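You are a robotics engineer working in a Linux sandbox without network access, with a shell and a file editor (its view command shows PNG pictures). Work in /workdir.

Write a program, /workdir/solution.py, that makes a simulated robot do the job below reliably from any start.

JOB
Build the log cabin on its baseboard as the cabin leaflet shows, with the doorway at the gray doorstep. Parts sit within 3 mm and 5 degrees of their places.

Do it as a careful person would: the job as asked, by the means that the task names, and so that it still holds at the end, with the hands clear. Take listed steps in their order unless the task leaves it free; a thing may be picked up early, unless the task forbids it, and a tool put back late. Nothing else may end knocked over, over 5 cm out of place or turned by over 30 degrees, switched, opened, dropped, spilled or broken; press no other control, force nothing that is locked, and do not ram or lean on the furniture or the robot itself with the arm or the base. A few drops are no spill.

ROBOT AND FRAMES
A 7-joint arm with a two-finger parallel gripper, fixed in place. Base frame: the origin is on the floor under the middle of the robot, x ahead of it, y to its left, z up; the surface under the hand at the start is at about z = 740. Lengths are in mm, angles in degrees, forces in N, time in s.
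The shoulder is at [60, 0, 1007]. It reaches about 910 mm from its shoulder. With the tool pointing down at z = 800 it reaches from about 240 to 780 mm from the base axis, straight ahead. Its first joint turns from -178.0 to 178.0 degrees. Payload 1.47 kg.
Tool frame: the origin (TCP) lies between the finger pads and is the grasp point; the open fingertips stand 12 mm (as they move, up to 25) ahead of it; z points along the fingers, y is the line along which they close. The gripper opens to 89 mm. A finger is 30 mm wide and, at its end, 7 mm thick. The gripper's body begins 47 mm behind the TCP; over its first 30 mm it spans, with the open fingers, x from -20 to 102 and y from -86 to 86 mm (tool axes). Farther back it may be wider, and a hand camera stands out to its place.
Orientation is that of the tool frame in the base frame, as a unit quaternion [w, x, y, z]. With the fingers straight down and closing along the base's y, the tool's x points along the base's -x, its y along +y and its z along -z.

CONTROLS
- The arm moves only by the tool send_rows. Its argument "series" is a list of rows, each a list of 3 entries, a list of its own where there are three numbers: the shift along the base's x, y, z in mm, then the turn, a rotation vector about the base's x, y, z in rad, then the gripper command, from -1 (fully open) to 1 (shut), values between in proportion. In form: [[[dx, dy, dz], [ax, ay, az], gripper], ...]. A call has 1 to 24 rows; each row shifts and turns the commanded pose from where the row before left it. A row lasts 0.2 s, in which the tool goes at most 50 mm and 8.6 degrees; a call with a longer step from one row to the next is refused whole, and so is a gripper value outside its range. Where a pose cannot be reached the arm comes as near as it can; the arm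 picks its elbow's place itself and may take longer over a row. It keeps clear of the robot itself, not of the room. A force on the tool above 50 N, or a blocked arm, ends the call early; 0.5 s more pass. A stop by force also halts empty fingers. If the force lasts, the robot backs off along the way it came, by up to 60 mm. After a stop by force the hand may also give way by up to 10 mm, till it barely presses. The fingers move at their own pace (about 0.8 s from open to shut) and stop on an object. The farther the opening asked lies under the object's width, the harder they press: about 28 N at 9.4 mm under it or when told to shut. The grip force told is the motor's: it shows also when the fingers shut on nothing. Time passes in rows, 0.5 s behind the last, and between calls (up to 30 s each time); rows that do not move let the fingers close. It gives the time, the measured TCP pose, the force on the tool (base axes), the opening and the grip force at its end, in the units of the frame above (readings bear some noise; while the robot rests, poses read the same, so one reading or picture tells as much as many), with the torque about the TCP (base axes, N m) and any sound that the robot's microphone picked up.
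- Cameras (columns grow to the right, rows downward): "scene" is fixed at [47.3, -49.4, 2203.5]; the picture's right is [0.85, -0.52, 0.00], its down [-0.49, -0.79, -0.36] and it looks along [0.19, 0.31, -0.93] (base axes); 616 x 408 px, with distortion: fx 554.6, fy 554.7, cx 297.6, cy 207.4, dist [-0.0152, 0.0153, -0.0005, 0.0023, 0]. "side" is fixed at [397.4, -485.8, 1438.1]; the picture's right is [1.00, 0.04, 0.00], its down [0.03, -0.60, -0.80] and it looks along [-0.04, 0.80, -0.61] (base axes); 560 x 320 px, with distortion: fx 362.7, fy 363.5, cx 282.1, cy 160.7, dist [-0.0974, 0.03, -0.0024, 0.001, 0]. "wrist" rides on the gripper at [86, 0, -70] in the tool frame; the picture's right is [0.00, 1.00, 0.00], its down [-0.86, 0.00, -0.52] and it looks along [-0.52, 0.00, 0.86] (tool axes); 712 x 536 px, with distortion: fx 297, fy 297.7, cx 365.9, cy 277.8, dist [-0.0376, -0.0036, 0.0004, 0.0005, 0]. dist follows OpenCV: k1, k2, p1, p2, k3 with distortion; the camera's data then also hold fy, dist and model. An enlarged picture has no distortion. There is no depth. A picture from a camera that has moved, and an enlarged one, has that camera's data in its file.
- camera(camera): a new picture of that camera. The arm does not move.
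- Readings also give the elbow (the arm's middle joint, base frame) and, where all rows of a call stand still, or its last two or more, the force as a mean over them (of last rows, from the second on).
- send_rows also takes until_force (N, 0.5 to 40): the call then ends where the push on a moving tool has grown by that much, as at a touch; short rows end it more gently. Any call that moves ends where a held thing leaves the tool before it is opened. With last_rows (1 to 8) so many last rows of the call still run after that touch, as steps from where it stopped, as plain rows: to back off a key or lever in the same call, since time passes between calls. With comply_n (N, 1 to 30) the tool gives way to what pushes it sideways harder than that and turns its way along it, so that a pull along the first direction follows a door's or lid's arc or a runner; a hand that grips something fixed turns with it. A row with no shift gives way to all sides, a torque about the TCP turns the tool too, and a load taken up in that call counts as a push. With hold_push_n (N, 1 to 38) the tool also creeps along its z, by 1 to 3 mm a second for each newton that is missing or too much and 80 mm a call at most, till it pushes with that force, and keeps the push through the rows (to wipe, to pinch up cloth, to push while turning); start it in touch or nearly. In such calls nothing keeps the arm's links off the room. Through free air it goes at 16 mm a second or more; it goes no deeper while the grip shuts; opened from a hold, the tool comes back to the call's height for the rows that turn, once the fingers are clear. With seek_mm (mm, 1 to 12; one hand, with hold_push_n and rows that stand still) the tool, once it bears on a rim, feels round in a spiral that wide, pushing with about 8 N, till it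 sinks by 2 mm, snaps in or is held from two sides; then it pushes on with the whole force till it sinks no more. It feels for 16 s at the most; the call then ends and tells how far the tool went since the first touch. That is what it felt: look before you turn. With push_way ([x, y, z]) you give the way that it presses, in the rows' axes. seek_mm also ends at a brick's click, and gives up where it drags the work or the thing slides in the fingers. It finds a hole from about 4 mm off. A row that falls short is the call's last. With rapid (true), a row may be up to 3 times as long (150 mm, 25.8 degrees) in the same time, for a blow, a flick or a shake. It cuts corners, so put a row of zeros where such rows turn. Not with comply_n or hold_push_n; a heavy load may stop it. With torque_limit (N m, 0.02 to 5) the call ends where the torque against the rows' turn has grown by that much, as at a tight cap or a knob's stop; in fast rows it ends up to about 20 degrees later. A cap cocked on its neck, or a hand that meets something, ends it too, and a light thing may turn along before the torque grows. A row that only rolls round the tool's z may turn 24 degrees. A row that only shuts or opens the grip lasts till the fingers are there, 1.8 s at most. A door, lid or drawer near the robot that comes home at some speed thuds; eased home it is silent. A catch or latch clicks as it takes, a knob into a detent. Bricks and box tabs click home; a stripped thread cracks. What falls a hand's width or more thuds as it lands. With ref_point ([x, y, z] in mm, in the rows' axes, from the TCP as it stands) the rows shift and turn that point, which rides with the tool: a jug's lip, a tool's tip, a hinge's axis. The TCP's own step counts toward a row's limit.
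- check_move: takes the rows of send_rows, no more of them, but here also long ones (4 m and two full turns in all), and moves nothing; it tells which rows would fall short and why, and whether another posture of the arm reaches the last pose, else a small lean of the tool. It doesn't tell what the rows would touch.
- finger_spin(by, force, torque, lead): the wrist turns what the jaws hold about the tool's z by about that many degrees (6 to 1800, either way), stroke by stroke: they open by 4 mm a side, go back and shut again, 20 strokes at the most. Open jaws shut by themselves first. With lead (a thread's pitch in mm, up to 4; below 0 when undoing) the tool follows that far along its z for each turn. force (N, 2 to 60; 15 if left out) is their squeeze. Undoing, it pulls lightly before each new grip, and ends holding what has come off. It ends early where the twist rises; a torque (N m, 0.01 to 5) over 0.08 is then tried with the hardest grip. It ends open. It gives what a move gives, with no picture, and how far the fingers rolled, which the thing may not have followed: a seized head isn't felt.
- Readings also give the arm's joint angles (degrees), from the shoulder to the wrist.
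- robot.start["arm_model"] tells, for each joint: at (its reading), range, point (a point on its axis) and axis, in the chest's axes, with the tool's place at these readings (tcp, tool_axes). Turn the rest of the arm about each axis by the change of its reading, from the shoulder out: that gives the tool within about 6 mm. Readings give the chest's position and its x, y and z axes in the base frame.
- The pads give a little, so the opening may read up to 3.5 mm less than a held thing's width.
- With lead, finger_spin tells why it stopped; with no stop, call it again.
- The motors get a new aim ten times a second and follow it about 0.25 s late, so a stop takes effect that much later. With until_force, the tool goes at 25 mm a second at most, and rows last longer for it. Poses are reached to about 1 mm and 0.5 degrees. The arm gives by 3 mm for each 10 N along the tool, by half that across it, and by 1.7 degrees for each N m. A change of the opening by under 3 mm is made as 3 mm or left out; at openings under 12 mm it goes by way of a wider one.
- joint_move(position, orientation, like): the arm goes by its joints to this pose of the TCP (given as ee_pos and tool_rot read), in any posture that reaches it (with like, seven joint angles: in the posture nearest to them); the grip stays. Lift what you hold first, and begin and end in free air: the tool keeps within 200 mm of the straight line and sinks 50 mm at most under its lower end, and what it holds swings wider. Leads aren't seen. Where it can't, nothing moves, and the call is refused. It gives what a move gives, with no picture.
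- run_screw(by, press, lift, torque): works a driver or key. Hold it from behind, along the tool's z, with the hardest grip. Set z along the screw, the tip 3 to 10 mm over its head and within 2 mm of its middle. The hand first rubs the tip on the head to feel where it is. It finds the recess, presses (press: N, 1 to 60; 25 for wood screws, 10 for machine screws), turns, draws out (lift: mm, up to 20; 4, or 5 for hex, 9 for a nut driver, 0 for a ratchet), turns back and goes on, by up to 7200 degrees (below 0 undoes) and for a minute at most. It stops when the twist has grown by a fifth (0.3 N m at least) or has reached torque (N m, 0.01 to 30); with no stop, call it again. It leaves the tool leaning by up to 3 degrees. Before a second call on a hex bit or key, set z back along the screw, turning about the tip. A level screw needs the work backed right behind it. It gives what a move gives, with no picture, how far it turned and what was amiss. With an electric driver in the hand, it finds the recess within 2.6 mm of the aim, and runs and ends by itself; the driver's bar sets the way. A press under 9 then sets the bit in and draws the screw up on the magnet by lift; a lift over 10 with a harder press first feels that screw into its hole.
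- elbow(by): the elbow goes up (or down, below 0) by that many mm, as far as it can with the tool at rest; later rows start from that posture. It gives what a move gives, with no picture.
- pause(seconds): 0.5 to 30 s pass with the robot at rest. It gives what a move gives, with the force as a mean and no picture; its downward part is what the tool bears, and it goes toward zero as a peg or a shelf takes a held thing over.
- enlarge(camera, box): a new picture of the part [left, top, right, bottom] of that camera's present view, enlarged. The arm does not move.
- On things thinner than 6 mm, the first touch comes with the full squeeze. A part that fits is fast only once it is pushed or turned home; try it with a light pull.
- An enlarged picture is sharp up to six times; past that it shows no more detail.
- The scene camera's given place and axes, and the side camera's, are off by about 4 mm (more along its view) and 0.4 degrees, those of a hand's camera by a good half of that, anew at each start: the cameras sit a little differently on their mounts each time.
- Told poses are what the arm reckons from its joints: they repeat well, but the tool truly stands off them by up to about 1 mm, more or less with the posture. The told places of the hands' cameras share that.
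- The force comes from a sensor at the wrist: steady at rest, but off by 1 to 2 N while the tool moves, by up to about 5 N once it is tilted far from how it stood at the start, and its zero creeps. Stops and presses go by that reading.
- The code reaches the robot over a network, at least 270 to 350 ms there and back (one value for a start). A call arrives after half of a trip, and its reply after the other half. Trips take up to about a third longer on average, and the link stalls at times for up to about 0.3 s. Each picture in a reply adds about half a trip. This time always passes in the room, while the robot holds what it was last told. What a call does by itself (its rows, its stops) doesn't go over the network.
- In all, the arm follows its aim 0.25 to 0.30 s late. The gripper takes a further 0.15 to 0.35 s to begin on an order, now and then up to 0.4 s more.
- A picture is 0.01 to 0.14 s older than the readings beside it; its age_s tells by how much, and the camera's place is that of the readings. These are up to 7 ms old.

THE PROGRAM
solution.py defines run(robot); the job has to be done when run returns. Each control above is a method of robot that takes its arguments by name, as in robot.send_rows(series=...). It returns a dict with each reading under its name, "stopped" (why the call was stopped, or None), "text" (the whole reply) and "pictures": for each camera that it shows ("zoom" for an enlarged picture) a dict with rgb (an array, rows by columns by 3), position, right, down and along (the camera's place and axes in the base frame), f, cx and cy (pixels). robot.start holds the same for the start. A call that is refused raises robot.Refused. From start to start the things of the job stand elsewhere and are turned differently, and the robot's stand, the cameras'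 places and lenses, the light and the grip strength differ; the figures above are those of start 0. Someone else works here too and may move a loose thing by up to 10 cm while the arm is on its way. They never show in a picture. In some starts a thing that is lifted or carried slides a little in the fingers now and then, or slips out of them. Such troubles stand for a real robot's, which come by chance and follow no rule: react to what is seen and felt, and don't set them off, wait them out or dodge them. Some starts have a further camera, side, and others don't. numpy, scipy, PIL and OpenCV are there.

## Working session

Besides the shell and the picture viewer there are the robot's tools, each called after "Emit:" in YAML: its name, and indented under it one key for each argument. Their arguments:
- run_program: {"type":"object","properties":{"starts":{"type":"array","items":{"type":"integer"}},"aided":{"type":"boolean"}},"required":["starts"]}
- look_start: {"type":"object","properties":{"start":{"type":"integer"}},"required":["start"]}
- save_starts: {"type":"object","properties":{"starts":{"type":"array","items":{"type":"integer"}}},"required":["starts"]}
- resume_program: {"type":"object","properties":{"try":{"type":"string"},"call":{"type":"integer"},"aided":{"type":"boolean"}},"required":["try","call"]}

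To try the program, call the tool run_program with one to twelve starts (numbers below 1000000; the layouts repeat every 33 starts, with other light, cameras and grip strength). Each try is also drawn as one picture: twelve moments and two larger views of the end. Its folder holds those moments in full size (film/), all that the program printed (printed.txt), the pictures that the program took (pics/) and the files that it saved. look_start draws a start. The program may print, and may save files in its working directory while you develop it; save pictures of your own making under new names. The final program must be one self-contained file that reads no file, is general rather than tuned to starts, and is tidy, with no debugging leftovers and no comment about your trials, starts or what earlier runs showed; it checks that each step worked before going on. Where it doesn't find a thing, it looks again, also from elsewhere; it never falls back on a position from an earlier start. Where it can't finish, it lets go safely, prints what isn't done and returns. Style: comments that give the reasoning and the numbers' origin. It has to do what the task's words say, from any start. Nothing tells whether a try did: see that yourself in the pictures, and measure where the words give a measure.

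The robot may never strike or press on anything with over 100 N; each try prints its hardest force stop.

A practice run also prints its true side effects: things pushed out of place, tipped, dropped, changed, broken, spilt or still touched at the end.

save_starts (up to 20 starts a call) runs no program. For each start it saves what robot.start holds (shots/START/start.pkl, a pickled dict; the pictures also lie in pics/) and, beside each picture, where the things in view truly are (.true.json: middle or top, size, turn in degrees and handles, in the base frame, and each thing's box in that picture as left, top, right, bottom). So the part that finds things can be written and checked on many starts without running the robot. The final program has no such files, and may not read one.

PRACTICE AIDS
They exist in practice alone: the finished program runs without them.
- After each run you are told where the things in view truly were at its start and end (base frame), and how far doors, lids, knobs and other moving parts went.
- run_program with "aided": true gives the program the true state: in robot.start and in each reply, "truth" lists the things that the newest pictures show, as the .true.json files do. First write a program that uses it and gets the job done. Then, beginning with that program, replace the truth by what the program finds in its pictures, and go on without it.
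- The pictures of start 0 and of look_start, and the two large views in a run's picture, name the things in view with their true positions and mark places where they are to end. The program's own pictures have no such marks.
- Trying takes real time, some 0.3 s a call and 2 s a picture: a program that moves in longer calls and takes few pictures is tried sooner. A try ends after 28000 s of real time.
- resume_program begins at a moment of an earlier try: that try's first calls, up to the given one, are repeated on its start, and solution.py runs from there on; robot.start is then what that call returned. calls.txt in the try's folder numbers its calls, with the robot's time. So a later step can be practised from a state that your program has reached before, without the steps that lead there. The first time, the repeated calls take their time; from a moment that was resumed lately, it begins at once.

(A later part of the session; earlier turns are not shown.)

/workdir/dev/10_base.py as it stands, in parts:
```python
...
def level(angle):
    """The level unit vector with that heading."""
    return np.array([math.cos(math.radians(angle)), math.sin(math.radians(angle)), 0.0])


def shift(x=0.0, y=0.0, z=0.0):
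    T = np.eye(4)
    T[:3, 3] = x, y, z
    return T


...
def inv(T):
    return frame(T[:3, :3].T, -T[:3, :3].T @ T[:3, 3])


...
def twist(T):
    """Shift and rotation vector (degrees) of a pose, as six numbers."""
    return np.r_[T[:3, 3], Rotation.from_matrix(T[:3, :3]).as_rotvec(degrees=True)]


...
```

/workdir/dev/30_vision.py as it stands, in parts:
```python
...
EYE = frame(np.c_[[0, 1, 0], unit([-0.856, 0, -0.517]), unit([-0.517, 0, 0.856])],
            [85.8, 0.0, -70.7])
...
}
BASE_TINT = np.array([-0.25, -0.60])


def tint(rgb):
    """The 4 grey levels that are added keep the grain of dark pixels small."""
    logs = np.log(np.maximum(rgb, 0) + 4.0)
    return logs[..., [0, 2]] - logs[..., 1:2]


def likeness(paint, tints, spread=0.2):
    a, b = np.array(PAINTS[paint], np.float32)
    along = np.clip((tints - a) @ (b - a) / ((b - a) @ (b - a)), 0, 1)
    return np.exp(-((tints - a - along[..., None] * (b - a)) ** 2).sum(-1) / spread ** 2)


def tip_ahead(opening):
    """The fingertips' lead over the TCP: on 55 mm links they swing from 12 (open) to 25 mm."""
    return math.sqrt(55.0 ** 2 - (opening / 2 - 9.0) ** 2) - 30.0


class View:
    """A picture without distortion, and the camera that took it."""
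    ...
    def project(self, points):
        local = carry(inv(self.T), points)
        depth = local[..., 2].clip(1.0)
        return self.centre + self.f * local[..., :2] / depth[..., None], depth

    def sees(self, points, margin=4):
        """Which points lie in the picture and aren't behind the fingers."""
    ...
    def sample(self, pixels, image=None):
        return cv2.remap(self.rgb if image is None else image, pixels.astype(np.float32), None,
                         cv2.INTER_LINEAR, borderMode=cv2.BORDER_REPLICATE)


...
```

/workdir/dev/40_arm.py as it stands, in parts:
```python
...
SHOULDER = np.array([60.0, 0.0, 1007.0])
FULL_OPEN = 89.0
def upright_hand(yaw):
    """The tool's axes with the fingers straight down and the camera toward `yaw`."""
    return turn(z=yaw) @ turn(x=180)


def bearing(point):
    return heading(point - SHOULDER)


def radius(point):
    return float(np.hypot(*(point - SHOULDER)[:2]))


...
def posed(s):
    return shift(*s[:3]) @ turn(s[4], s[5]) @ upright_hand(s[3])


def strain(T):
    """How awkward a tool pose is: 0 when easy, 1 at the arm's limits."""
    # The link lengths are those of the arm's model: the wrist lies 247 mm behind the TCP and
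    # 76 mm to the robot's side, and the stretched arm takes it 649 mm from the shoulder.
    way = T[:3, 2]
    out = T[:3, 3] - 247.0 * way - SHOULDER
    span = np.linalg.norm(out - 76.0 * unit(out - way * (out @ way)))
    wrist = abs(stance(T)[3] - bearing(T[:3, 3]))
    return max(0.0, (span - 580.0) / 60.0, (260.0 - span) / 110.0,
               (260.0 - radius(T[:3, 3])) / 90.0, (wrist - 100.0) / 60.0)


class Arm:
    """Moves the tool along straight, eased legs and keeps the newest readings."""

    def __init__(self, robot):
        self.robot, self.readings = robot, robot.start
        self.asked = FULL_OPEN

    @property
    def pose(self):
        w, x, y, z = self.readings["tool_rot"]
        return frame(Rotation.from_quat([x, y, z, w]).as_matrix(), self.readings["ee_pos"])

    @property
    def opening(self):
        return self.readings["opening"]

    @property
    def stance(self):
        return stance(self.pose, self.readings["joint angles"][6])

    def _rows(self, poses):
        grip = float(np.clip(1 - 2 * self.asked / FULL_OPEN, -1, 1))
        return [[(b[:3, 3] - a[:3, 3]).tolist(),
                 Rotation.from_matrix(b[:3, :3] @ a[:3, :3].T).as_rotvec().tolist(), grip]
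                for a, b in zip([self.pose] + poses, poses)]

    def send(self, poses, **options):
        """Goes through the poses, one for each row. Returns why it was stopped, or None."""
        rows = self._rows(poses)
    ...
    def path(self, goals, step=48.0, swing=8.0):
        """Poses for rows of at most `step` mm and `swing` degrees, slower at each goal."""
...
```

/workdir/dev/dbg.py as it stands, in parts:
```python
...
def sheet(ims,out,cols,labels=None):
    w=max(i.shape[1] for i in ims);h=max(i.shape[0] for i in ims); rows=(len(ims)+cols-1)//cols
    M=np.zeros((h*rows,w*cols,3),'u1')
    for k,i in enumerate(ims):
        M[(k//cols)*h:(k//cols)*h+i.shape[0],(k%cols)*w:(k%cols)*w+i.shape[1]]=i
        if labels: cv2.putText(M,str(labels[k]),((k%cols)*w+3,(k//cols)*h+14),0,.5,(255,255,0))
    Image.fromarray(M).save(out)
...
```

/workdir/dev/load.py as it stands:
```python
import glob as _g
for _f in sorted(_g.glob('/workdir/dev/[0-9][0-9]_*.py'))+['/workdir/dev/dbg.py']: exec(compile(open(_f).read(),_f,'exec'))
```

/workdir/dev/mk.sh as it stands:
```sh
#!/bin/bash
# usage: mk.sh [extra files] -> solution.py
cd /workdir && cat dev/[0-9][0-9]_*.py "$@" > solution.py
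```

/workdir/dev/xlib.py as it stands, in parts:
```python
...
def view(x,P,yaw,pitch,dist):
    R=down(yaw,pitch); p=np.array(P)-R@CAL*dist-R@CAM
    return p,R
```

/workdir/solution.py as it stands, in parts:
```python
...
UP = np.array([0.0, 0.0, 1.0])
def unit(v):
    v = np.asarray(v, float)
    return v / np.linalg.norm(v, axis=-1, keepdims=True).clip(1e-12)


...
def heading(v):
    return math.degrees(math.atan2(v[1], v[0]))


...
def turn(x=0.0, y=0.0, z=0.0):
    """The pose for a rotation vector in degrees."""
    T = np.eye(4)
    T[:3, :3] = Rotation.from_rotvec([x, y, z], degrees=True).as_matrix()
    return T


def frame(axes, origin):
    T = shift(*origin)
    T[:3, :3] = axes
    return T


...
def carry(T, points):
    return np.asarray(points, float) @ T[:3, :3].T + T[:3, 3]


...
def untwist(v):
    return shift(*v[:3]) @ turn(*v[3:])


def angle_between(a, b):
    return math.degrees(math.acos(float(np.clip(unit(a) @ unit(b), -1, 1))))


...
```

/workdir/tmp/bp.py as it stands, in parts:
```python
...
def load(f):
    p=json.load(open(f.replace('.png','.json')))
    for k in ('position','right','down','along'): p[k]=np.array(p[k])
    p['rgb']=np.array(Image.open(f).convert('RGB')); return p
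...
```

```bash
cd /workdir && cat > dev/e6.py <<'E'
import pickle
def run(robot):
    arm=Arm(robot); rng=np.random.default_rng(1)
    cmd=View(robot.start['pictures']['wrist']).tool; log=[]
    def send(poses,**k):
        nonlocal cmd
        rows=[[(b[:3,3]-a[:3,3]).tolist(),Rotation.from_matrix(b[:3,:3]@a[:3,:3].T).as_rotvec().tolist(),-1] for a,b in zip([cmd]+poses,poses)]
        for i in range(0,len(rows),24): arm.readings=robot.send_rows(series=rows[i:i+24],**k)
        cmd=poses[-1]
    def shot(tag):
        arm.readings=robot.pause(seconds=0.5)
        p=robot.enlarge(camera='wrist',box=[300,100,400,175])['pictures']['zoom'] if tag=='big' else None
        log.append((tag,cmd,arm.pose,None if p is None else View(p).tool))
    for k in range(8):
        az=rng.uniform(0,70); g=posed([*(SHOULDER+rng.uniform(330,480)*level(az))[:2],960,az+rng.uniform(-100,100),0,0])
        send(arm.path([g])); shot('big')
        for d in (1.5,2.5,4,8):
            for j in range(2):
                send([shift(z=-d)@cmd]); shot(str(d))
            send([shift(z=-d*i)@cmd for i in (1,2,3)]); shot('3x%s'%d)
        for d in (1.,2.,4.):
            send([shift(z=-d*i)@cmd for i in (1,2,3)],until_force=4); shot('uf%s'%d)
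    pickle.dump(log,open('log.pkl','wb'))
E
dev/mk.sh dev/e6.py
cat > tmp/t7.py <<'E'
exec(open('/workdir/dev/load.py').read())
import sys,collections
for d in sys.argv[1:]:
    log=pickle.load(open(d+'/log.pkl','rb'))
    f=lambda a,b:np.r_[a[:3,3]-b[:3,3],twist(a@inv(b))[3:]]
    B=np.array([f(v,m) for t,c,m,v in log if v is not None]); print('cam-ee',B.mean(0),B.std(0))
    G=collections.defaultdict(list)
    for t,c,m,v in log: G[t].append(f(m,c)+B.mean(0))
    for t,g in G.items(): print('%-6s'%t,np.mean(g,0),np.std(g,0),np.abs(g-np.mean(g,0)).max(0))
E
```

```text
(no output)
```

Emit:
run_program:
  starts: [0]

```text
start 0: the program ran to its end; ended at 352 s after 265 calls; force stops 0; side effects: none; picture: runs/010_start0/film.png
truly, at the start (base frame, mm): cabin baseboard middle [309.0, 384.0, 755.0], turned -64.0 degrees; end wall log middle [-76.0, 570.0, 759.0], turned -72.0 degrees; end wall log middle [45.0, 472.0, 759.0], turned -45.0 degrees; doorway log middle [189.0, 540.0, 759.0], turned 102.0 degrees; doorway log middle [247.0, 622.0, 759.0], turned 45.0 degrees; long wall log middle [11.0, 704.0, 759.0], turned -42.0 degrees; end wall log middle [-27.0, 607.0, 759.0], turned -45.0 degrees; end wall log middle [76.0, 503.0, 759.0], turned -45.0 degrees; doorway log middle [580.0, 30.0, 759.0], turned 86.0 degrees; doorway log middle [672.0, 129.0, 759.0], turned 95.0 degrees; long wall log middle [92.0, 679.0, 759.0], turned -45.0 degrees; end wall log middle [5.0, 639.0, 759.0], turned -45.0 degrees; end wall log middle [108.0, 535.0, 759.0], turned -45.0 degrees; long wall log middle [70.0, 750.0, 759.0], turned -42.0 degrees; long wall log middle [156.0, 742.0, 759.0], turned -45.0 degrees; cabin gable middle [568.0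, 265.0, 775.0], turned -48.0 degrees
truly, at the end (base frame, mm): cabin baseboard middle [309.0, 384.0, 755.0], turned -64.0 degrees; end wall log middle [-76.0, 570.0, 759.0], turned -72.0 degrees; end wall log middle [45.0, 472.0, 759.0], turned -45.0 degrees; doorway log middle [189.0, 540.0, 759.0], turned 102.0 degrees; doorway log middle [247.0, 622.0, 759.0], turned 45.0 degrees; long wall log middle [11.0, 704.0, 759.0], turned -42.0 degrees; end wall log middle [-27.0, 607.0, 759.0], turned -45.0 degrees; end wall log middle [76.0, 503.0, 759.0], turned -45.0 degrees; doorway log middle [580.0, 30.0, 759.0], turned 86.0 degrees; doorway log middle [672.0, 129.0, 759.0], turned 95.0 degrees; long wall log middle [92.0, 679.0, 759.0], turned -45.0 degrees; end wall log middle [5.0, 639.0, 759.0], turned -45.0 degrees; end wall log middle [108.0, 535.0, 759.0], turned -45.0 degrees; long wall log middle [70.0, 750.0, 759.0], turned -42.0 degrees; long wall log middle [156.0, 742.0, 759.0], turned -45.0 degrees; cabin gable middle [568.0, 265.0, 775.0], turned -48.0 degrees
```

```bash
cd /workdir && python3 tmp/t7.py runs/010_start0
```

```text
cam-ee [-0.87  0.21  0.14 -0.07 -0.15 -0.08] [0.19 0.08 0.22 0.04 0.03 0.04]
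big    [ 0.74  0.08 -0.98 -0.03 -0.26  0.01] [0.26 0.25 0.33 0.18 0.14 0.14] [0.42 0.38 0.51 0.28 0.2  0.23]
1.5    [ 0.81  0.15 -0.78 -0.03 -0.26  0.01] [0.35 0.26 0.44 0.18 0.14 0.14] [0.55 0.65 0.89 0.28 0.2  0.23]
3x1.5  [ 0.9   0.17 -0.8  -0.03 -0.26  0.01] [0.35 0.27 0.35 0.18 0.14 0.14] [0.76 0.62 0.54 0.28 0.2  0.23]
2.5    [ 0.86 -0.03 -0.77 -0.03 -0.26  0.01] [0.47 0.27 0.45 0.18 0.14 0.14] [0.8  0.73 0.89 0.28 0.2  0.23]
3x2.5  [ 0.79  0.04 -1.03 -0.03 -0.26  0.01] [0.25 0.36 0.21 0.18 0.14 0.14] [0.36 0.74 0.36 0.28 0.2  0.23]
4      [ 0.86  0.06 -0.89 -0.03 -0.26  0.01] [0.27 0.3  0.32 0.18 0.14 0.14] [0.57 0.46 0.63 0.28 0.2  0.23]
3x4    [ 0.89 -0.13 -0.73 -0.03 -0.26  0.01] [0.47 0.26 0.42 0.18 0.14 0.14] [0.91 0.54 0.76 0.28 0.2  0.23]
8      [ 0.91  0.05 -0.81 -0.03 -0.26  0.01] [0.41 0.27 0.48 0.18 0.14 0.14] [0.83 0.58 1.14 0.28 0.2  0.23]
3x8    [ 0.82 -0.1  -0.71 -0.03 -0.26  0.01] [0.21 0.25 0.29 0.18 0.14 0.14] [0.36 0.4  0.55 0.28 0.2  0.23]
uf1.0  [ 0.84  0.07 -0.83 -0.03 -0.26  0.01] [0.27 0.29 0.36 0.18 0.14 0.14] [0.44 0.47 0.56 0.28 0.2  0.23]
uf2.0  [ 0.97 -0.01 -0.86 -0.03 -0.25  0.01] [0.53 0.21 0.44 0.18 0.12 0.14] [0.75 0.34 0.8  0.28 0.17 0.23]
uf4.0  [ 1.05  0.03 -0.85 -0.03 -0.26  0.01] [0.37 0.15 0.37 0.18 0.14 0.14] [0.63 0.26 0.59 0.28 0.2  0.23]
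```

```bash
cd /workdir && python3 - <<'E'
s=open('dev/40_arm.py').read()
a=s.index('def strain(T):'); 
s=s[:a]+'''def strain(T):
    """How awkward a tool pose is: 0 when easy, 1 at the arm's limits."""
    # The link lengths are those of the arm's model: the wrist lies 247 mm behind the TCP and
    # 76 mm to the robot's side, and the stretched arm takes it 649 mm from the shoulder.
    way = T[:3, 2]
    out = T[:3, 3] - 247.0 * way - SHOULDER
    span = np.linalg.norm(out - 76.0 * unit(out - way * (out @ way)))
    wrist = abs(stance(T)[3] - bearing(T[:3, 3]))
    return max(0.0, (span - 590.0) / 52.0, (250.0 - span) / 110.0,
               (250.0 - radius(T[:3, 3])) / 100.0, (wrist - 110.0) / 55.0)


def blend(a, b, share):
    """The pose that lies that share of the way from a to b."""
    return a @ untwist(share * twist(inv(a) @ b))


class Arm:
    """Moves the tool along straight, eased legs and keeps the newest readings."""

    def __init__(self, robot):
        self.robot, self.readings = robot, robot.start
        self.asked = FULL_OPEN
        # The pose readings are biased against the told place of the hand's camera.
        # Everything is measured by that camera, so its pictures set the bias.
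        self.bias = np.zeros(6)
        # Rows add up on the commanded pose, which the tool misses by some 0.3 mm at random.
        self.aim = self.pose
        self.agree_with(View(robot.start["pictures"]["wrist"]), 1.0)

    @property
    def pose(self):
        w, x, y, z = self.readings["tool_rot"]
        axes = turn(*self.bias[3:])[:3, :3] @ Rotation.from_quat([x, y, z, w]).as_matrix()
        return frame(axes, self.readings["ee_pos"] + self.bias[:3])

    @property
    def opening(self):
        return self.readings["opening"]

    @property
    def stance(self):
        return stance(self.aim, self.readings["joint angles"][6])

    def agree_with(self, view, share=0.15):
        before = self.pose
        self.bias += share * np.r_[(view.tool - before)[:3, 3], twist(view.tool @ inv(before))[3:]]
        self.aim = self.pose @ inv(before) @ self.aim

    def _rows(self, poses):
        grip = float(np.clip(1 - 2 * self.asked / FULL_OPEN, -1, 1))
        return [[(b[:3, 3] - a[:3, 3]).tolist(),
                 Rotation.from_matrix(b[:3, :3] @ a[:3, :3].T).as_rotvec().tolist(), grip]
                for a, b in zip([self.aim] + poses, poses)]

    def send(self, poses, **options):
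        """Goes through the poses, one for each row. Returns why it was stopped, or None."""
        for first in range(0, len(poses), 24):
            batch = poses[first:first + 24]
            self.readings = self.robot.send_rows(series=self._rows(batch), **options)
            miss = np.linalg.norm((self.pose - batch[-1])[:3, 3])
            if self.readings["stopped"] or miss > 12:
                self.aim = self.pose
                return self.readings["stopped"] or "fell short"
            self.aim = batch[-1]
        return None

    def path(self, goals, step=48.0, swing=8.0):
        """Poses for rows of at most `step` mm and `swing` degrees, slower near each goal."""
        poses, a = [], self.stance
        for goal in goals:
            b = stance(goal)
            rows = max(np.linalg.norm((b - a)[:3]) / step,
                       np.linalg.norm((b - a)[3:]) * 1.05 / swing)
            count = math.ceil(rows + 1.2) if rows > 0.3 else 1
            pace = np.minimum(1.0, np.minimum(np.arange(count), np.arange(count)[::-1]) * 0.6 + 0.4)
            poses += [posed(a + (b - a) * share) for share in pace.cumsum() / pace.sum()]
            a = b
        return poses

    def move(self, *goals, step=48.0, swing=8.0, **options):
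        return self.send(self.path(goals, step, swing), **options)

    def settle(self):
        """Waits in free air till the tool is at rest, and learns where rows really lead."""
        self.readings = self.robot.pause(seconds=0.5)
        self.aim = blend(self.aim, self.pose, 0.2)

    def can_reach(self, *goals):
        poses = self.path(goals)
        rows = self._rows(poses[::-math.ceil(len(poses) / 24)][::-1])
        return "would fall short" not in self.robot.check_move(series=rows)

    def grip(self, opening):
        self.asked = opening
        self.send([self.aim])


'''
open('dev/40_arm.py','w').write(s)
s=open('dev/30_vision.py').read()
s=s.replace('BASE_TINT = np.array([-0.25, -0.60])\n','TABLE_TINT = np.array([-0.25, 0.18])\n')
s=s.replace('''def tip_ahead''','''def colour_cast(views):
    """The table is the bluest thing in the room, which tells how a camera shifts all tints."""
    rgb = np.vstack([view.rgb[::3, ::3].reshape(-1, 3) for view in views])
    tints = tint(rgb[(rgb.max(1) > 60) & (rgb.max(1) < 250)])
    blue = tints[:, 1] - tints[:, 0]
    return np.median(tints[blue > np.percentile(blue, 99) - 0.15], axis=0) - TABLE_TINT


def tip_ahead''')
open('dev/30_vision.py','w').write(s)
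E
cat > dev/e7.py <<'E'
import pickle
SIGHT = unit([-math.sin(math.radians(11)), 0, math.cos(math.radians(11))])
def aimed(target,dist,yaw,sight):
    T=upright_hand(yaw); s0=T[:3,:3]@SIGHT
    T=turn(*unit(np.cross(s0,sight))*angle_between(s0,sight))@T
    return shift(*(target-dist*sight-carry(T,EYE[:3,3])))@T
def vantage(target,dist,yaw,sight,floor):
    best=None
    for dy in (0,-30,30,-60,60):
        for tilt,az in [(0,0)]+[(t,a) for t in (10,20,30,40,50) for a in range(0,360,30)]:
            s=turn(*level(az)*tilt)[:3,:3]@sight
            if s[2]>-.5: continue
            d=max(dist,(floor-target[2])/-s[2])
            T=aimed(target,d,yaw+dy,s)
            c=tilt/20+abs(dy)/60+3*strain(T)**2
            if strain(T)<.9 and (best is None or c<best[0]): best=c,T
    return best and best[1]
def run(robot):
    arm=Arm(robot)
    v=View(robot.start['pictures']['scene']); cast=colour_cast([v])
    xs=np.arange(-600,1200,6.);ys=np.arange(-900,1300,6.)
    P=np.stack(np.broadcast_arrays(xs[None],ys[:,None],740.),-1)
    rgb=v.sample(v.project(P)[0])
    m=((likeness('table',tint(rgb)-cast,0.14)>.5)&v.sees(P)&(rgb.max(2)>30)).astype('u1')
    m=cv2.morphologyEx(m,cv2.MORPH_OPEN,np.ones((4,4)))
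    c,(w,h),a=cv2.minAreaRect(P[m>0][:,:2].astype('f4'))
    if w<h: w,h,a=h,w,a+90
    n=level(a+90); n*=np.sign(n[:2]@c); yaw=heading(n)
    F=shift(*c,740)@turn(z=yaw-90)@shift(y=-h/2)
    log=dict(F=F,views=[])
    spots=[(u,110) for u in (440,220,0,-220,-440)]+[(u,300) for u in (-440,-220,0,220,440)]
    if carry(inv(F),arm.pose[:3,3])[0]<0: spots=[(-u,v) for u,v in spots]
    arm.move(shift(z=max(0,1080-arm.pose[2,3]))@arm.pose)
    def shot(tag,box):
        arm.settle(); p=robot.enlarge(camera='wrist',box=box)['pictures']['zoom']; arm.agree_with(View(p)); log['views'].append((tag,p))
    for u,w in spots:
        T=vantage(carry(F,[u,w,10]),400,yaw,-UP,1140)
        if T is None: print('no vantage',u,w); continue
        r=arm.move(T)
        if r: print(u,w,r)
        shot('s',[141,0,591,316])
    bb=[t for t in robot.start['truth'] if 'baseb' in t['name']][0]
    c=np.array([*bb['centre'][:2],762.])
    for dy,tilt,az in ((0,25,180),(0,20,0),(75,22,150),(75,12,-90),(-75,12,90),(-75,22,210)):
        s=-unit(UP+math.tan(math.radians(tilt))*level(yaw+az))
        T=vantage(c,270,bb['yaw']+90+dy,s,0)
        r=arm.move(T)
        if r: print(dy,r)
        shot('c',[161,0,571,316])
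    arm.grip(0)
    p=carry(shift(*c)@turn(z=bb['yaw']),[0,8,0])
    T=shift(p[0],p[1],800)@upright_hand(bb['yaw']); arm.move(shift(z=60)@T,T); arm.settle()
    r=arm.move(shift(z=-22)@T,step=2.5,until_force=3); log['touch']=(r,arm.pose,arm.readings['contact_force'])
    arm.move(shift(z=150)@T)
    pickle.dump(log,open('log.pkl','wb'))
E
dev/mk.sh dev/e7.py
```

```text
(no output)
```

Emit:
run_program:
  starts: [1,2,12,22,25,28,31]
  aided: true

```text
start 1: the program ran to its end; ended at 81 s after 54 calls; force stops 0; side effects: none; picture: runs/011_start1/film.png
truly, at the start (base frame, mm): cabin baseboard middle [410.0, 372.0, 755.0], turned -43.0 degrees; end wall log middle [-14.0, 467.0, 747.0], turned -50.0 degrees; end wall log middle [137.0, 392.0, 759.0], turned 127.0 degrees; doorway log middle [329.0, 482.0, 747.0], turned -130.0 degrees; doorway log middle [322.0, 563.0, 759.0], turned 48.0 degrees; long wall log middle [133.0, 577.0, 759.0], turned -42.0 degrees; end wall log middle [49.0, 532.0, 759.0], turned -42.0 degrees; end wall log middle [158.0, 435.0, 759.0], turned -42.0 degrees; doorway log middle [566.0, -98.0, 750.0], turned -37.0 degrees; doorway log middle [738.0, 26.0, 747.0], turned 65.0 degrees; long wall log middle [163.0, 611.0, 759.0], turned -42.0 degrees; end wall log middle [79.0, 566.0, 759.0], turned -42.0 degrees; end wall log middle [188.0, 469.0, 759.0], turned -42.0 degrees; long wall log middle [193.0, 645.0, 759.0], turned -42.0 degrees; long wall log middle [251.0, 718.0, 747.0], turned -40.0 degrees; cabin gable middle [619.0, 227.0, 775.0], turned -44.0 degrees
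truly, at the end (base frame, mm): cabin baseboard middle [410.0, 372.0, 755.0], turned -43.0 degrees; end wall log middle [-14.0, 467.0, 747.0], turned -50.0 degrees; end wall log middle [137.0, 392.0, 759.0], turned 127.0 degrees; doorway log middle [329.0, 482.0, 747.0], turned -130.0 degrees; doorway log middle [322.0, 563.0, 759.0], turned 48.0 degrees; long wall log middle [133.0, 577.0, 759.0], turned -42.0 degrees; end wall log middle [49.0, 532.0, 759.0], turned -42.0 degrees; end wall log middle [158.0, 435.0, 759.0], turned -42.0 degrees; doorway log middle [566.0, -98.0, 750.0], turned -37.0 degrees; doorway log middle [738.0, 26.0, 747.0], turned 65.0 degrees; long wall log middle [163.0, 611.0, 759.0], turned -42.0 degrees; end wall log middle [79.0, 566.0, 759.0], turned -42.0 degrees; end wall log middle [188.0, 469.0, 759.0], turned -42.0 degrees; long wall log middle [193.0, 645.0, 759.0], turned -42.0 degrees; long wall log middle [251.0, 718.0, 747.0], turned -40.0 degrees; cabin gable middle [619.0, 227.0, 775.0], turned -44.0 degrees
-75 fell short

start 2: the program ran to its end; ended at 88 s after 55 calls; force stops 0; side effects: none; picture: runs/011_start2/film.png
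truly, at the start (base frame, mm): cabin baseboard middle [449.0, 179.0, 755.0], turned -95.0 degrees; end wall log middle [315.0, 542.0, 759.0], turned -89.0 degrees; end wall log middle [317.0, 396.0, 759.0], turned -89.0 degrees; doorway log middle [468.0, 362.0, 759.0], turned 1.0 degrees; doorway log middle [568.0, 363.0, 759.0], turned 1.0 degrees; long wall log middle [451.0, 511.0, 759.0], turned -89.0 degrees; end wall log middle [360.0, 543.0, 759.0], turned -89.0 degrees; end wall log middle [362.0, 397.0, 759.0], turned -89.0 degrees; doorway log middle [364.0, -301.0, 753.0], turned -131.0 degrees; doorway log middle [408.0, -255.0, 759.0], turned -96.0 degrees; long wall log middle [496.0, 512.0, 759.0], turned -89.0 degrees; end wall log middle [414.0, 620.0, 758.0], turned -81.0 degrees; end wall log middle [407.0, 398.0, 759.0], turned -89.0 degrees; long wall log middle [535.0, 536.0, 759.0], turned -90.0 degrees; long wall log middle [586.0, 513.0, 759.0], turned -89.0 degrees; cabin gable middle [537.0, -177.0, 775.0], turned 94.0 degrees
truly, at the end (base frame, mm): cabin baseboard middle [449.0, 179.0, 755.0], turned -95.0 degrees; end wall log middle [315.0, 542.0, 759.0], turned -89.0 degrees; end wall log middle [317.0, 396.0, 759.0], turned -89.0 degrees; doorway log middle [468.0, 362.0, 759.0], turned 1.0 degrees; doorway log middle [568.0, 363.0, 759.0], turned 1.0 degrees; long wall log middle [451.0, 511.0, 759.0], turned -89.0 degrees; end wall log middle [360.0, 543.0, 759.0], turned -89.0 degrees; end wall log middle [362.0, 397.0, 759.0], turned -89.0 degrees; doorway log middle [364.0, -301.0, 753.0], turned -131.0 degrees; doorway log middle [408.0, -255.0, 759.0], turned -96.0 degrees; long wall log middle [496.0, 512.0, 759.0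], turned -89.0 degrees; end wall log middle [414.0, 620.0, 758.0], turned -81.0 degrees; end wall log middle [407.0, 398.0, 759.0], turned -89.0 degrees; long wall log middle [535.0, 536.0, 759.0], turned -90.0 degrees; long wall log middle [586.0, 513.0, 759.0], turned -89.0 degrees; cabin gable middle [537.0, -177.0, 775.0], turned 94.0 degrees

start 12: the program ran to its end; ended at 91 s after 54 calls; force stops 0; side effects: none; picture: runs/011_start12/film.png
truly, at the start (base frame, mm): cabin baseboard middle [319.0, 373.0, 755.0], turned -43.0 degrees; end wall log middle [-76.0, 558.0, 759.0], turned 135.0 degrees; end wall log middle [80.0, 436.0, 759.0], turned -45.0 degrees; doorway log middle [212.0, 516.0, 759.0], turned 45.0 degrees; doorway log middle [313.0, 585.0, 759.0], turned 172.0 degrees; long wall log middle [95.0, 612.0, 759.0], turned -45.0 degrees; end wall log middle [8.0, 571.0, 759.0], turned -45.0 degrees; end wall log middle [112.0, 468.0, 759.0], turned -45.0 degrees; doorway log middle [601.0, 46.0, 759.0], turned 125.0 degrees; doorway log middle [637.0, 112.0, 759.0], turned -158.0 degrees; long wall log middle [127.0, 643.0, 759.0], turned -45.0 degrees; end wall log middle [12.0, 630.0, 759.0], turned 127.0 degrees; end wall log middle [144.0, 500.0, 759.0], turned -45.0 degrees; long wall log middle [159.0, 675.0, 759.0], turned -45.0 degrees; long wall log middle [191.0, 707.0, 759.0], turned -45.0 degrees; cabin gable middle [677.0, 271.0, 766.0], turned 135.0 degrees
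truly, at the end (base frame, mm): cabin baseboard middle [319.0, 373.0, 755.0], turned -43.0 degrees; end wall log middle [-76.0, 558.0, 759.0], turned 135.0 degrees; end wall log middle [80.0, 436.0, 759.0], turned -45.0 degrees; doorway log middle [212.0, 516.0, 759.0], turned 45.0 degrees; doorway log middle [313.0, 585.0, 759.0], turned 172.0 degrees; long wall log middle [95.0, 612.0, 759.0], turned -45.0 degrees; end wall log middle [8.0, 571.0, 759.0], turned -45.0 degrees; end wall log middle [112.0, 468.0, 759.0], turned -45.0 degrees; doorway log middle [601.0, 46.0, 759.0], turned 125.0 degrees; doorway log middle [637.0, 112.0, 759.0], turned -158.0 degrees; long wall log middle [127.0, 643.0, 759.0], turned -45.0 degrees; end wall log middle [12.0, 630.0, 759.0], turned 127.0 degrees; end wall log middle [144.0, 500.0, 759.0], turned -45.0 degrees; long wall log middle [159.0, 675.0, 759.0], turned -45.0 degrees; long wall log middle [191.0, 707.0, 759.0], turned -45.0 degrees; cabin gable middle [677.0, 271.0, 766.0], turned 135.0 degrees
-440 110 fell short
-440 300 fell short

start 22: the program ran to its end; ended at 91 s after 55 calls; force stops 0; side effects: none; picture: runs/011_start22/film.png
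truly, at the start (base frame, mm): cabin baseboard middle [424.0, -43.0, 755.0], turned -95.0 degrees; end wall log middle [255.0, 419.0, 759.0], turned -118.0 degrees; end wall log middle [241.0, 207.0, 759.0], turned 115.0 degrees; doorway log middle [410.0, 163.0, 759.0], turned 0.0 degrees; doorway log middle [512.0, 133.0, 759.0], turned 18.0 degrees; long wall log middle [396.0, 314.0, 759.0], turned -90.0 degrees; end wall log middle [306.0, 347.0, 759.0], turned -90.0 degrees; end wall log middle [305.0, 201.0, 759.0], turned -90.0 degrees; doorway log middle [308.0, -503.0, 747.0], turned 172.0 degrees; doorway log middle [416.0, -497.0, 755.0], turned 29.0 degrees; long wall log middle [441.0, 313.0, 759.0], turned -90.0 degrees; end wall log middle [351.0, 347.0, 759.0], turned -90.0 degrees; end wall log middle [350.0, 201.0, 759.0], turned -90.0 degrees; long wall log middle [486.0, 313.0, 759.0], turned -90.0 degrees; long wall log middle [531.0, 312.0, 759.0], turned -90.0 degrees; cabin gable middle [480.0, -288.0, 775.0], turned -89.0 degrees
truly, at the end (base frame, mm): cabin baseboard middle [424.0, -43.0, 755.0], turned -95.0 degrees; end wall log middle [255.0, 419.0, 759.0], turned -118.0 degrees; end wall log middle [241.0, 207.0, 759.0], turned 115.0 degrees; doorway log middle [410.0, 163.0, 759.0], turned 0.0 degrees; doorway log middle [512.0, 133.0, 759.0], turned 18.0 degrees; long wall log middle [396.0, 314.0, 759.0], turned -90.0 degrees; end wall log middle [306.0, 347.0, 759.0], turned -90.0 degrees; end wall log middle [305.0, 201.0, 759.0], turned -90.0 degrees; doorway log middle [308.0, -503.0, 747.0], turned 172.0 degrees; doorway log middle [416.0, -497.0, 755.0], turned 29.0 degrees; long wall log middle [441.0, 313.0, 759.0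], turned -90.0 degrees; end wall log middle [351.0, 347.0, 759.0], turned -90.0 degrees; end wall log middle [350.0, 201.0, 759.0], turned -90.0 degrees; long wall log middle [486.0, 313.0, 759.0], turned -90.0 degrees; long wall log middle [531.0, 312.0, 759.0], turned -90.0 degrees; cabin gable middle [480.0, -288.0, 775.0], turned -89.0 degrees

start 25: the program ran to its end; ended at 86 s after 54 calls; force stops 0; side effects: none; picture: runs/011_start25/film.png
truly, at the start (base frame, mm): cabin baseboard middle [408.0, 432.0, 755.0], turned -46.0 degrees; end wall log middle [12.0, 555.0, 759.0], turned -44.0 degrees; end wall log middle [94.0, 446.0, 759.0], turned 175.0 degrees; doorway log middle [272.0, 559.0, 759.0], turned -47.0 degrees; doorway log middle [317.0, 610.0, 759.0], turned 46.0 degrees; long wall log middle [129.0, 630.0, 759.0], turned -44.0 degrees; end wall log middle [43.0, 587.0, 759.0], turned -44.0 degrees; end wall log middle [149.0, 487.0, 759.0], turned -44.0 degrees; doorway log middle [566.0, -25.0, 758.0], turned -119.0 degrees; doorway log middle [628.0, 50.0, 759.0], turned 28.0 degrees; long wall log middle [152.0, 674.0, 759.0], turned -43.0 degrees; end wall log middle [74.0, 620.0, 759.0], turned -44.0 degrees; end wall log middle [180.0, 519.0, 759.0], turned -44.0 degrees; long wall log middle [191.0, 695.0, 759.0], turned -44.0 degrees; long wall log middle [222.0, 728.0, 759.0], turned -44.0 degrees; cabin gable middle [668.0, 304.0, 775.0], turned 123.0 degrees
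truly, at the end (base frame, mm): cabin baseboard middle [408.0, 432.0, 755.0], turned -46.0 degrees; end wall log middle [12.0, 555.0, 759.0], turned -44.0 degrees; end wall log middle [94.0, 446.0, 759.0], turned 175.0 degrees; doorway log middle [272.0, 559.0, 759.0], turned -47.0 degrees; doorway log middle [317.0, 610.0, 759.0], turned 46.0 degrees; long wall log middle [129.0, 630.0, 759.0], turned -44.0 degrees; end wall log middle [43.0, 587.0, 759.0], turned -44.0 degrees; end wall log middle [149.0, 487.0, 759.0], turned -44.0 degrees; doorway log middle [566.0, -25.0, 758.0], turned -119.0 degrees; doorway log middle [628.0, 50.0, 759.0], turned 28.0 degrees; long wall log middle [152.0, 674.0, 759.0], turned -43.0 degrees; end wall log middle [74.0, 620.0, 759.0], turned -44.0 degrees; end wall log middle [180.0, 519.0, 759.0], turned -44.0 degrees; long wall log middle [191.0, 695.0, 759.0], turned -44.0 degrees; long wall log middle [222.0, 728.0, 759.0], turned -44.0 degrees; cabin gable middle [668.0, 304.0, 775.0], turned 123.0 degrees
-220 300 fell short
-440 300 fell short
-75 fell short

start 28: the program ran to its end; ended at 86 s after 54 calls; force stops 0; side effects: none; picture: runs/011_start28/film.png
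truly, at the start (base frame, mm): cabin baseboard middle [254.0, 441.0, 755.0], turned -48.0 degrees; end wall log middle [-151.0, 683.0, 756.0], turned 136.0 degrees; end wall log middle [9.0, 507.0, 759.0], turned -45.0 degrees; doorway log middle [165.0, 573.0, 759.0], turned -143.0 degrees; doorway log middle [233.0, 680.0, 759.0], turned -30.0 degrees; long wall log middle [25.0, 682.0, 759.0], turned -45.0 degrees; end wall log middle [-62.0, 642.0, 759.0], turned -45.0 degrees; end wall log middle [41.0, 539.0, 759.0], turned -45.0 degrees; doorway log middle [500.0, 33.0, 757.0], turned -82.0 degrees; doorway log middle [608.0, 128.0, 747.0], turned -130.0 degrees; long wall log middle [57.0, 714.0, 759.0], turned -45.0 degrees; end wall log middle [-30.0, 674.0, 759.0], turned -45.0 degrees; end wall log middle [73.0, 571.0, 759.0], turned -45.0 degrees; long wall log middle [88.0, 746.0, 759.0], turned -45.0 degrees; long wall log middle [120.0, 778.0, 759.0], turned -45.0 degrees; cabin gable middle [509.0, 331.0, 775.0], turned -44.0 degrees
truly, at the end (base frame, mm): cabin baseboard middle [254.0, 441.0, 755.0], turned -48.0 degrees; end wall log middle [-151.0, 683.0, 756.0], turned 136.0 degrees; end wall log middle [9.0, 507.0, 759.0], turned -45.0 degrees; doorway log middle [165.0, 573.0, 759.0], turned -143.0 degrees; doorway log middle [233.0, 680.0, 759.0], turned -30.0 degrees; long wall log middle [25.0, 682.0, 759.0], turned -45.0 degrees; end wall log middle [-62.0, 642.0, 759.0], turned -45.0 degrees; end wall log middle [41.0, 539.0, 759.0], turned -45.0 degrees; doorway log middle [500.0, 33.0, 757.0], turned -82.0 degrees; doorway log middle [608.0, 128.0, 747.0], turned -130.0 degrees; long wall log middle [57.0, 714.0, 759.0],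 turned -45.0 degrees; end wall log middle [-30.0, 674.0, 759.0], turned -45.0 degrees; end wall log middle [73.0, 571.0, 759.0], turned -45.0 degrees; long wall log middle [88.0, 746.0, 759.0], turned -45.0 degrees; long wall log middle [120.0, 778.0, 759.0], turned -45.0 degrees; cabin gable middle [509.0, 331.0, 775.0], turned -44.0 degrees

start 31: the program ran to its end; ended at 87 s after 54 calls; force stops 0; side effects: none; picture: runs/011_start31/film.png
truly, at the start (base frame, mm): cabin baseboard middle [411.0, 456.0, 755.0], turned -43.0 degrees; end wall log middle [-28.0, 657.0, 757.0], turned 173.0 degrees; end wall log middle [151.0, 507.0, 759.0], turned -45.0 degrees; doorway log middle [283.0, 587.0, 759.0], turned 45.0 degrees; doorway log middle [351.0, 646.0, 759.0], turned 24.0 degrees; long wall log middle [166.0, 682.0, 759.0], turned -45.0 degrees; end wall log middle [79.0, 642.0, 759.0], turned -45.0 degrees; end wall log middle [182.0, 539.0, 759.0], turned -45.0 degrees; doorway log middle [596.0, 57.0, 759.0], turned -82.0 degrees; doorway log middle [730.0, 217.0, 759.0], turned -141.0 degrees; long wall log middle [198.0, 714.0, 759.0], turned -45.0 degrees; end wall log middle [111.0, 674.0, 759.0], turned -45.0 degrees; end wall log middle [214.0, 571.0, 759.0], turned -45.0 degrees; long wall log middle [230.0, 746.0, 759.0], turned -45.0 degrees; long wall log middle [262.0, 778.0, 759.0], turned -45.0 degrees; cabin gable middle [698.0, 329.0, 775.0], turned 161.0 degrees
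truly, at the end (base frame, mm): cabin baseboard middle [411.0, 456.0, 755.0], turned -43.0 degrees; end wall log middle [-28.0, 657.0, 757.0], turned 173.0 degrees; end wall log middle [151.0, 507.0, 759.0], turned -45.0 degrees; doorway log middle [283.0, 587.0, 759.0], turned 45.0 degrees; doorway log middle [351.0, 646.0, 759.0], turned 24.0 degrees; long wall log middle [166.0, 682.0, 759.0], turned -45.0 degrees; end wall log middle [79.0, 642.0, 759.0], turned -45.0 degrees; end wall log middle [182.0, 539.0, 759.0], turned -45.0 degrees; doorway log middle [596.0, 57.0, 759.0], turned -82.0 degrees; doorway log middle [730.0, 217.0, 759.0], turned -141.0 degrees; long wall log middle [198.0, 714.0, 759.0], turned -45.0 degrees; end wall log middle [111.0, 674.0, 759.0], turned -45.0 degrees; end wall log middle [214.0, 571.0, 759.0], turned -45.0 degrees; long wall log middle [230.0, 746.0, 759.0], turned -45.0 degrees; long wall log middle [262.0, 778.0, 759.0], turned -45.0 degrees; cabin gable middle [698.0, 329.0, 775.0], turned 161.0 degrees
```

```bash
cd /workdir && cut -c1-260 runs/011_start12/calls.txt | sed -n 12,22p; cut -c1-200 runs/011_start25/calls.txt | grep -n -i "short\|stopp" | head; cat > tmp/t8.py <<'E'
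exec(open('/workdir/dev/load.py').read())
import sys
ims=[]
for s in sys.argv[1:]:
    log=pickle.load(open(f'runs/011_start{s}/log.pkl','rb')); F=log['F']; print(log['touch'][0],log['touch'][1][2,3],log['touch'][2],log['views'][0][1]['rgb'].shape)
    V=[View(p,89) for t,p in log['views'] if t=='s']
    print(colour_cast(V), [ (np.round(carry(inv(F),v.eye)).tolist()) for v in V][:10:3])
    xs=np.arange(-680,680,1.5);ys=np.arange(620,-40,-1.5)
    P=carry(F,np.stack(np.broadcast_arrays(xs[None],ys[:,None],12.),-1))
    acc=0;n=0
    for v in V:
        ok=v.sees(P); w=ok*unit(v.eye-P)[...,2]**12
        acc=acc+v.sample(v.project(P)[0])*w[...,None]; n=n+w
    ims.append((acc/(n[...,None]+1e-9)).astype('u1'))
sheet(ims,'tmp/a.png',2,sys.argv[1:])
E
python3 tmp/t8.py 1 12 22 25 28 31
```

```text
12 21.7 s pause
13 22.0 s enlarge
14 25.8 s send_rows
15 27.1 s pause
16 27.5 s enlarge
17 29.9 s send_rows
18 31.2 s pause
19 31.5 s enlarge
20 34.1 s send_rows
21 35.4 s pause
22 35.8 s enlarge
stopped in row 9: the force on the tool changed by as much as was asked; the commanded pose now lies on the row's line, as far along as the tool got 785.8633023209154 [-0.1, 0.2, 0.0] (539, 712, 3)
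[-0.   -0.05] [[-440.0, 109.0, 411.0], [220.0, 110.0, 411.0], [219.0, 300.0, 411.0], [-390.0, 252.0, 404.0]]
stopped in row 8: the force on the tool changed by as much as was asked; the commanded pose now lies on the row's line, as far along as the tool got 785.6493678131325 [0.0, 0.3, 0.2] (539, 712, 3)
[ 0.09 -0.05] [[438.0, 110.0, 411.0], [-221.0, 109.0, 411.0], [-219.0, 300.0, 410.0], [440.0, 301.0, 410.0]]
stopped in row 9: the force on the tool changed by as much as was asked; the commanded pose now lies on the row's line, as far along as the tool got 785.6280141113231 [-0.3, 0.0, 0.1] (539, 712, 3)
[ 0.05 -0.02] [[440.0, 110.0, 410.0], [-220.0, 110.0, 409.0], [-220.0, 300.0, 410.0], [439.0, 300.0, 410.0]]
stopped in row 10: the force on the tool changed by as much as was asked; the commanded pose now lies on the row's line, as far along as the tool got 785.2173788034836 [-0.2, 0.0, -0.2] (539, 712, 3)
[ 0.04 -0.05] [[-440.0, 109.0, 411.0], [220.0, 110.0, 410.0], [220.0, 299.0, 410.0], [-109.0, 300.0, 412.0]]
stopped in row 9: the force on the tool changed by as much as was asked; the commanded pose now lies on the row's line, as far along as the tool got 785.2802175574327 [0.0, 0.0, 0.2] (539, 712, 3)
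[ 0.09 -0.07] [[441.0, 110.0, 409.0], [-220.0, 110.0, 409.0], [-220.0, 300.0, 410.0], [440.0, 299.0, 410.0]]
stopped in row 8: the force on the tool changed by as much as was asked; the commanded pose now lies on the row's line, as far along as the tool got 786.3587510271551 [0.0, 0.1, 0.4] (539, 712, 3)
[ 0.05 -0.05] [[439.0, 110.0, 410.0], [-220.0, 110.0, 410.0], [-171.0, 251.0, 404.0], [373.0, 282.0, 404.0]]
```

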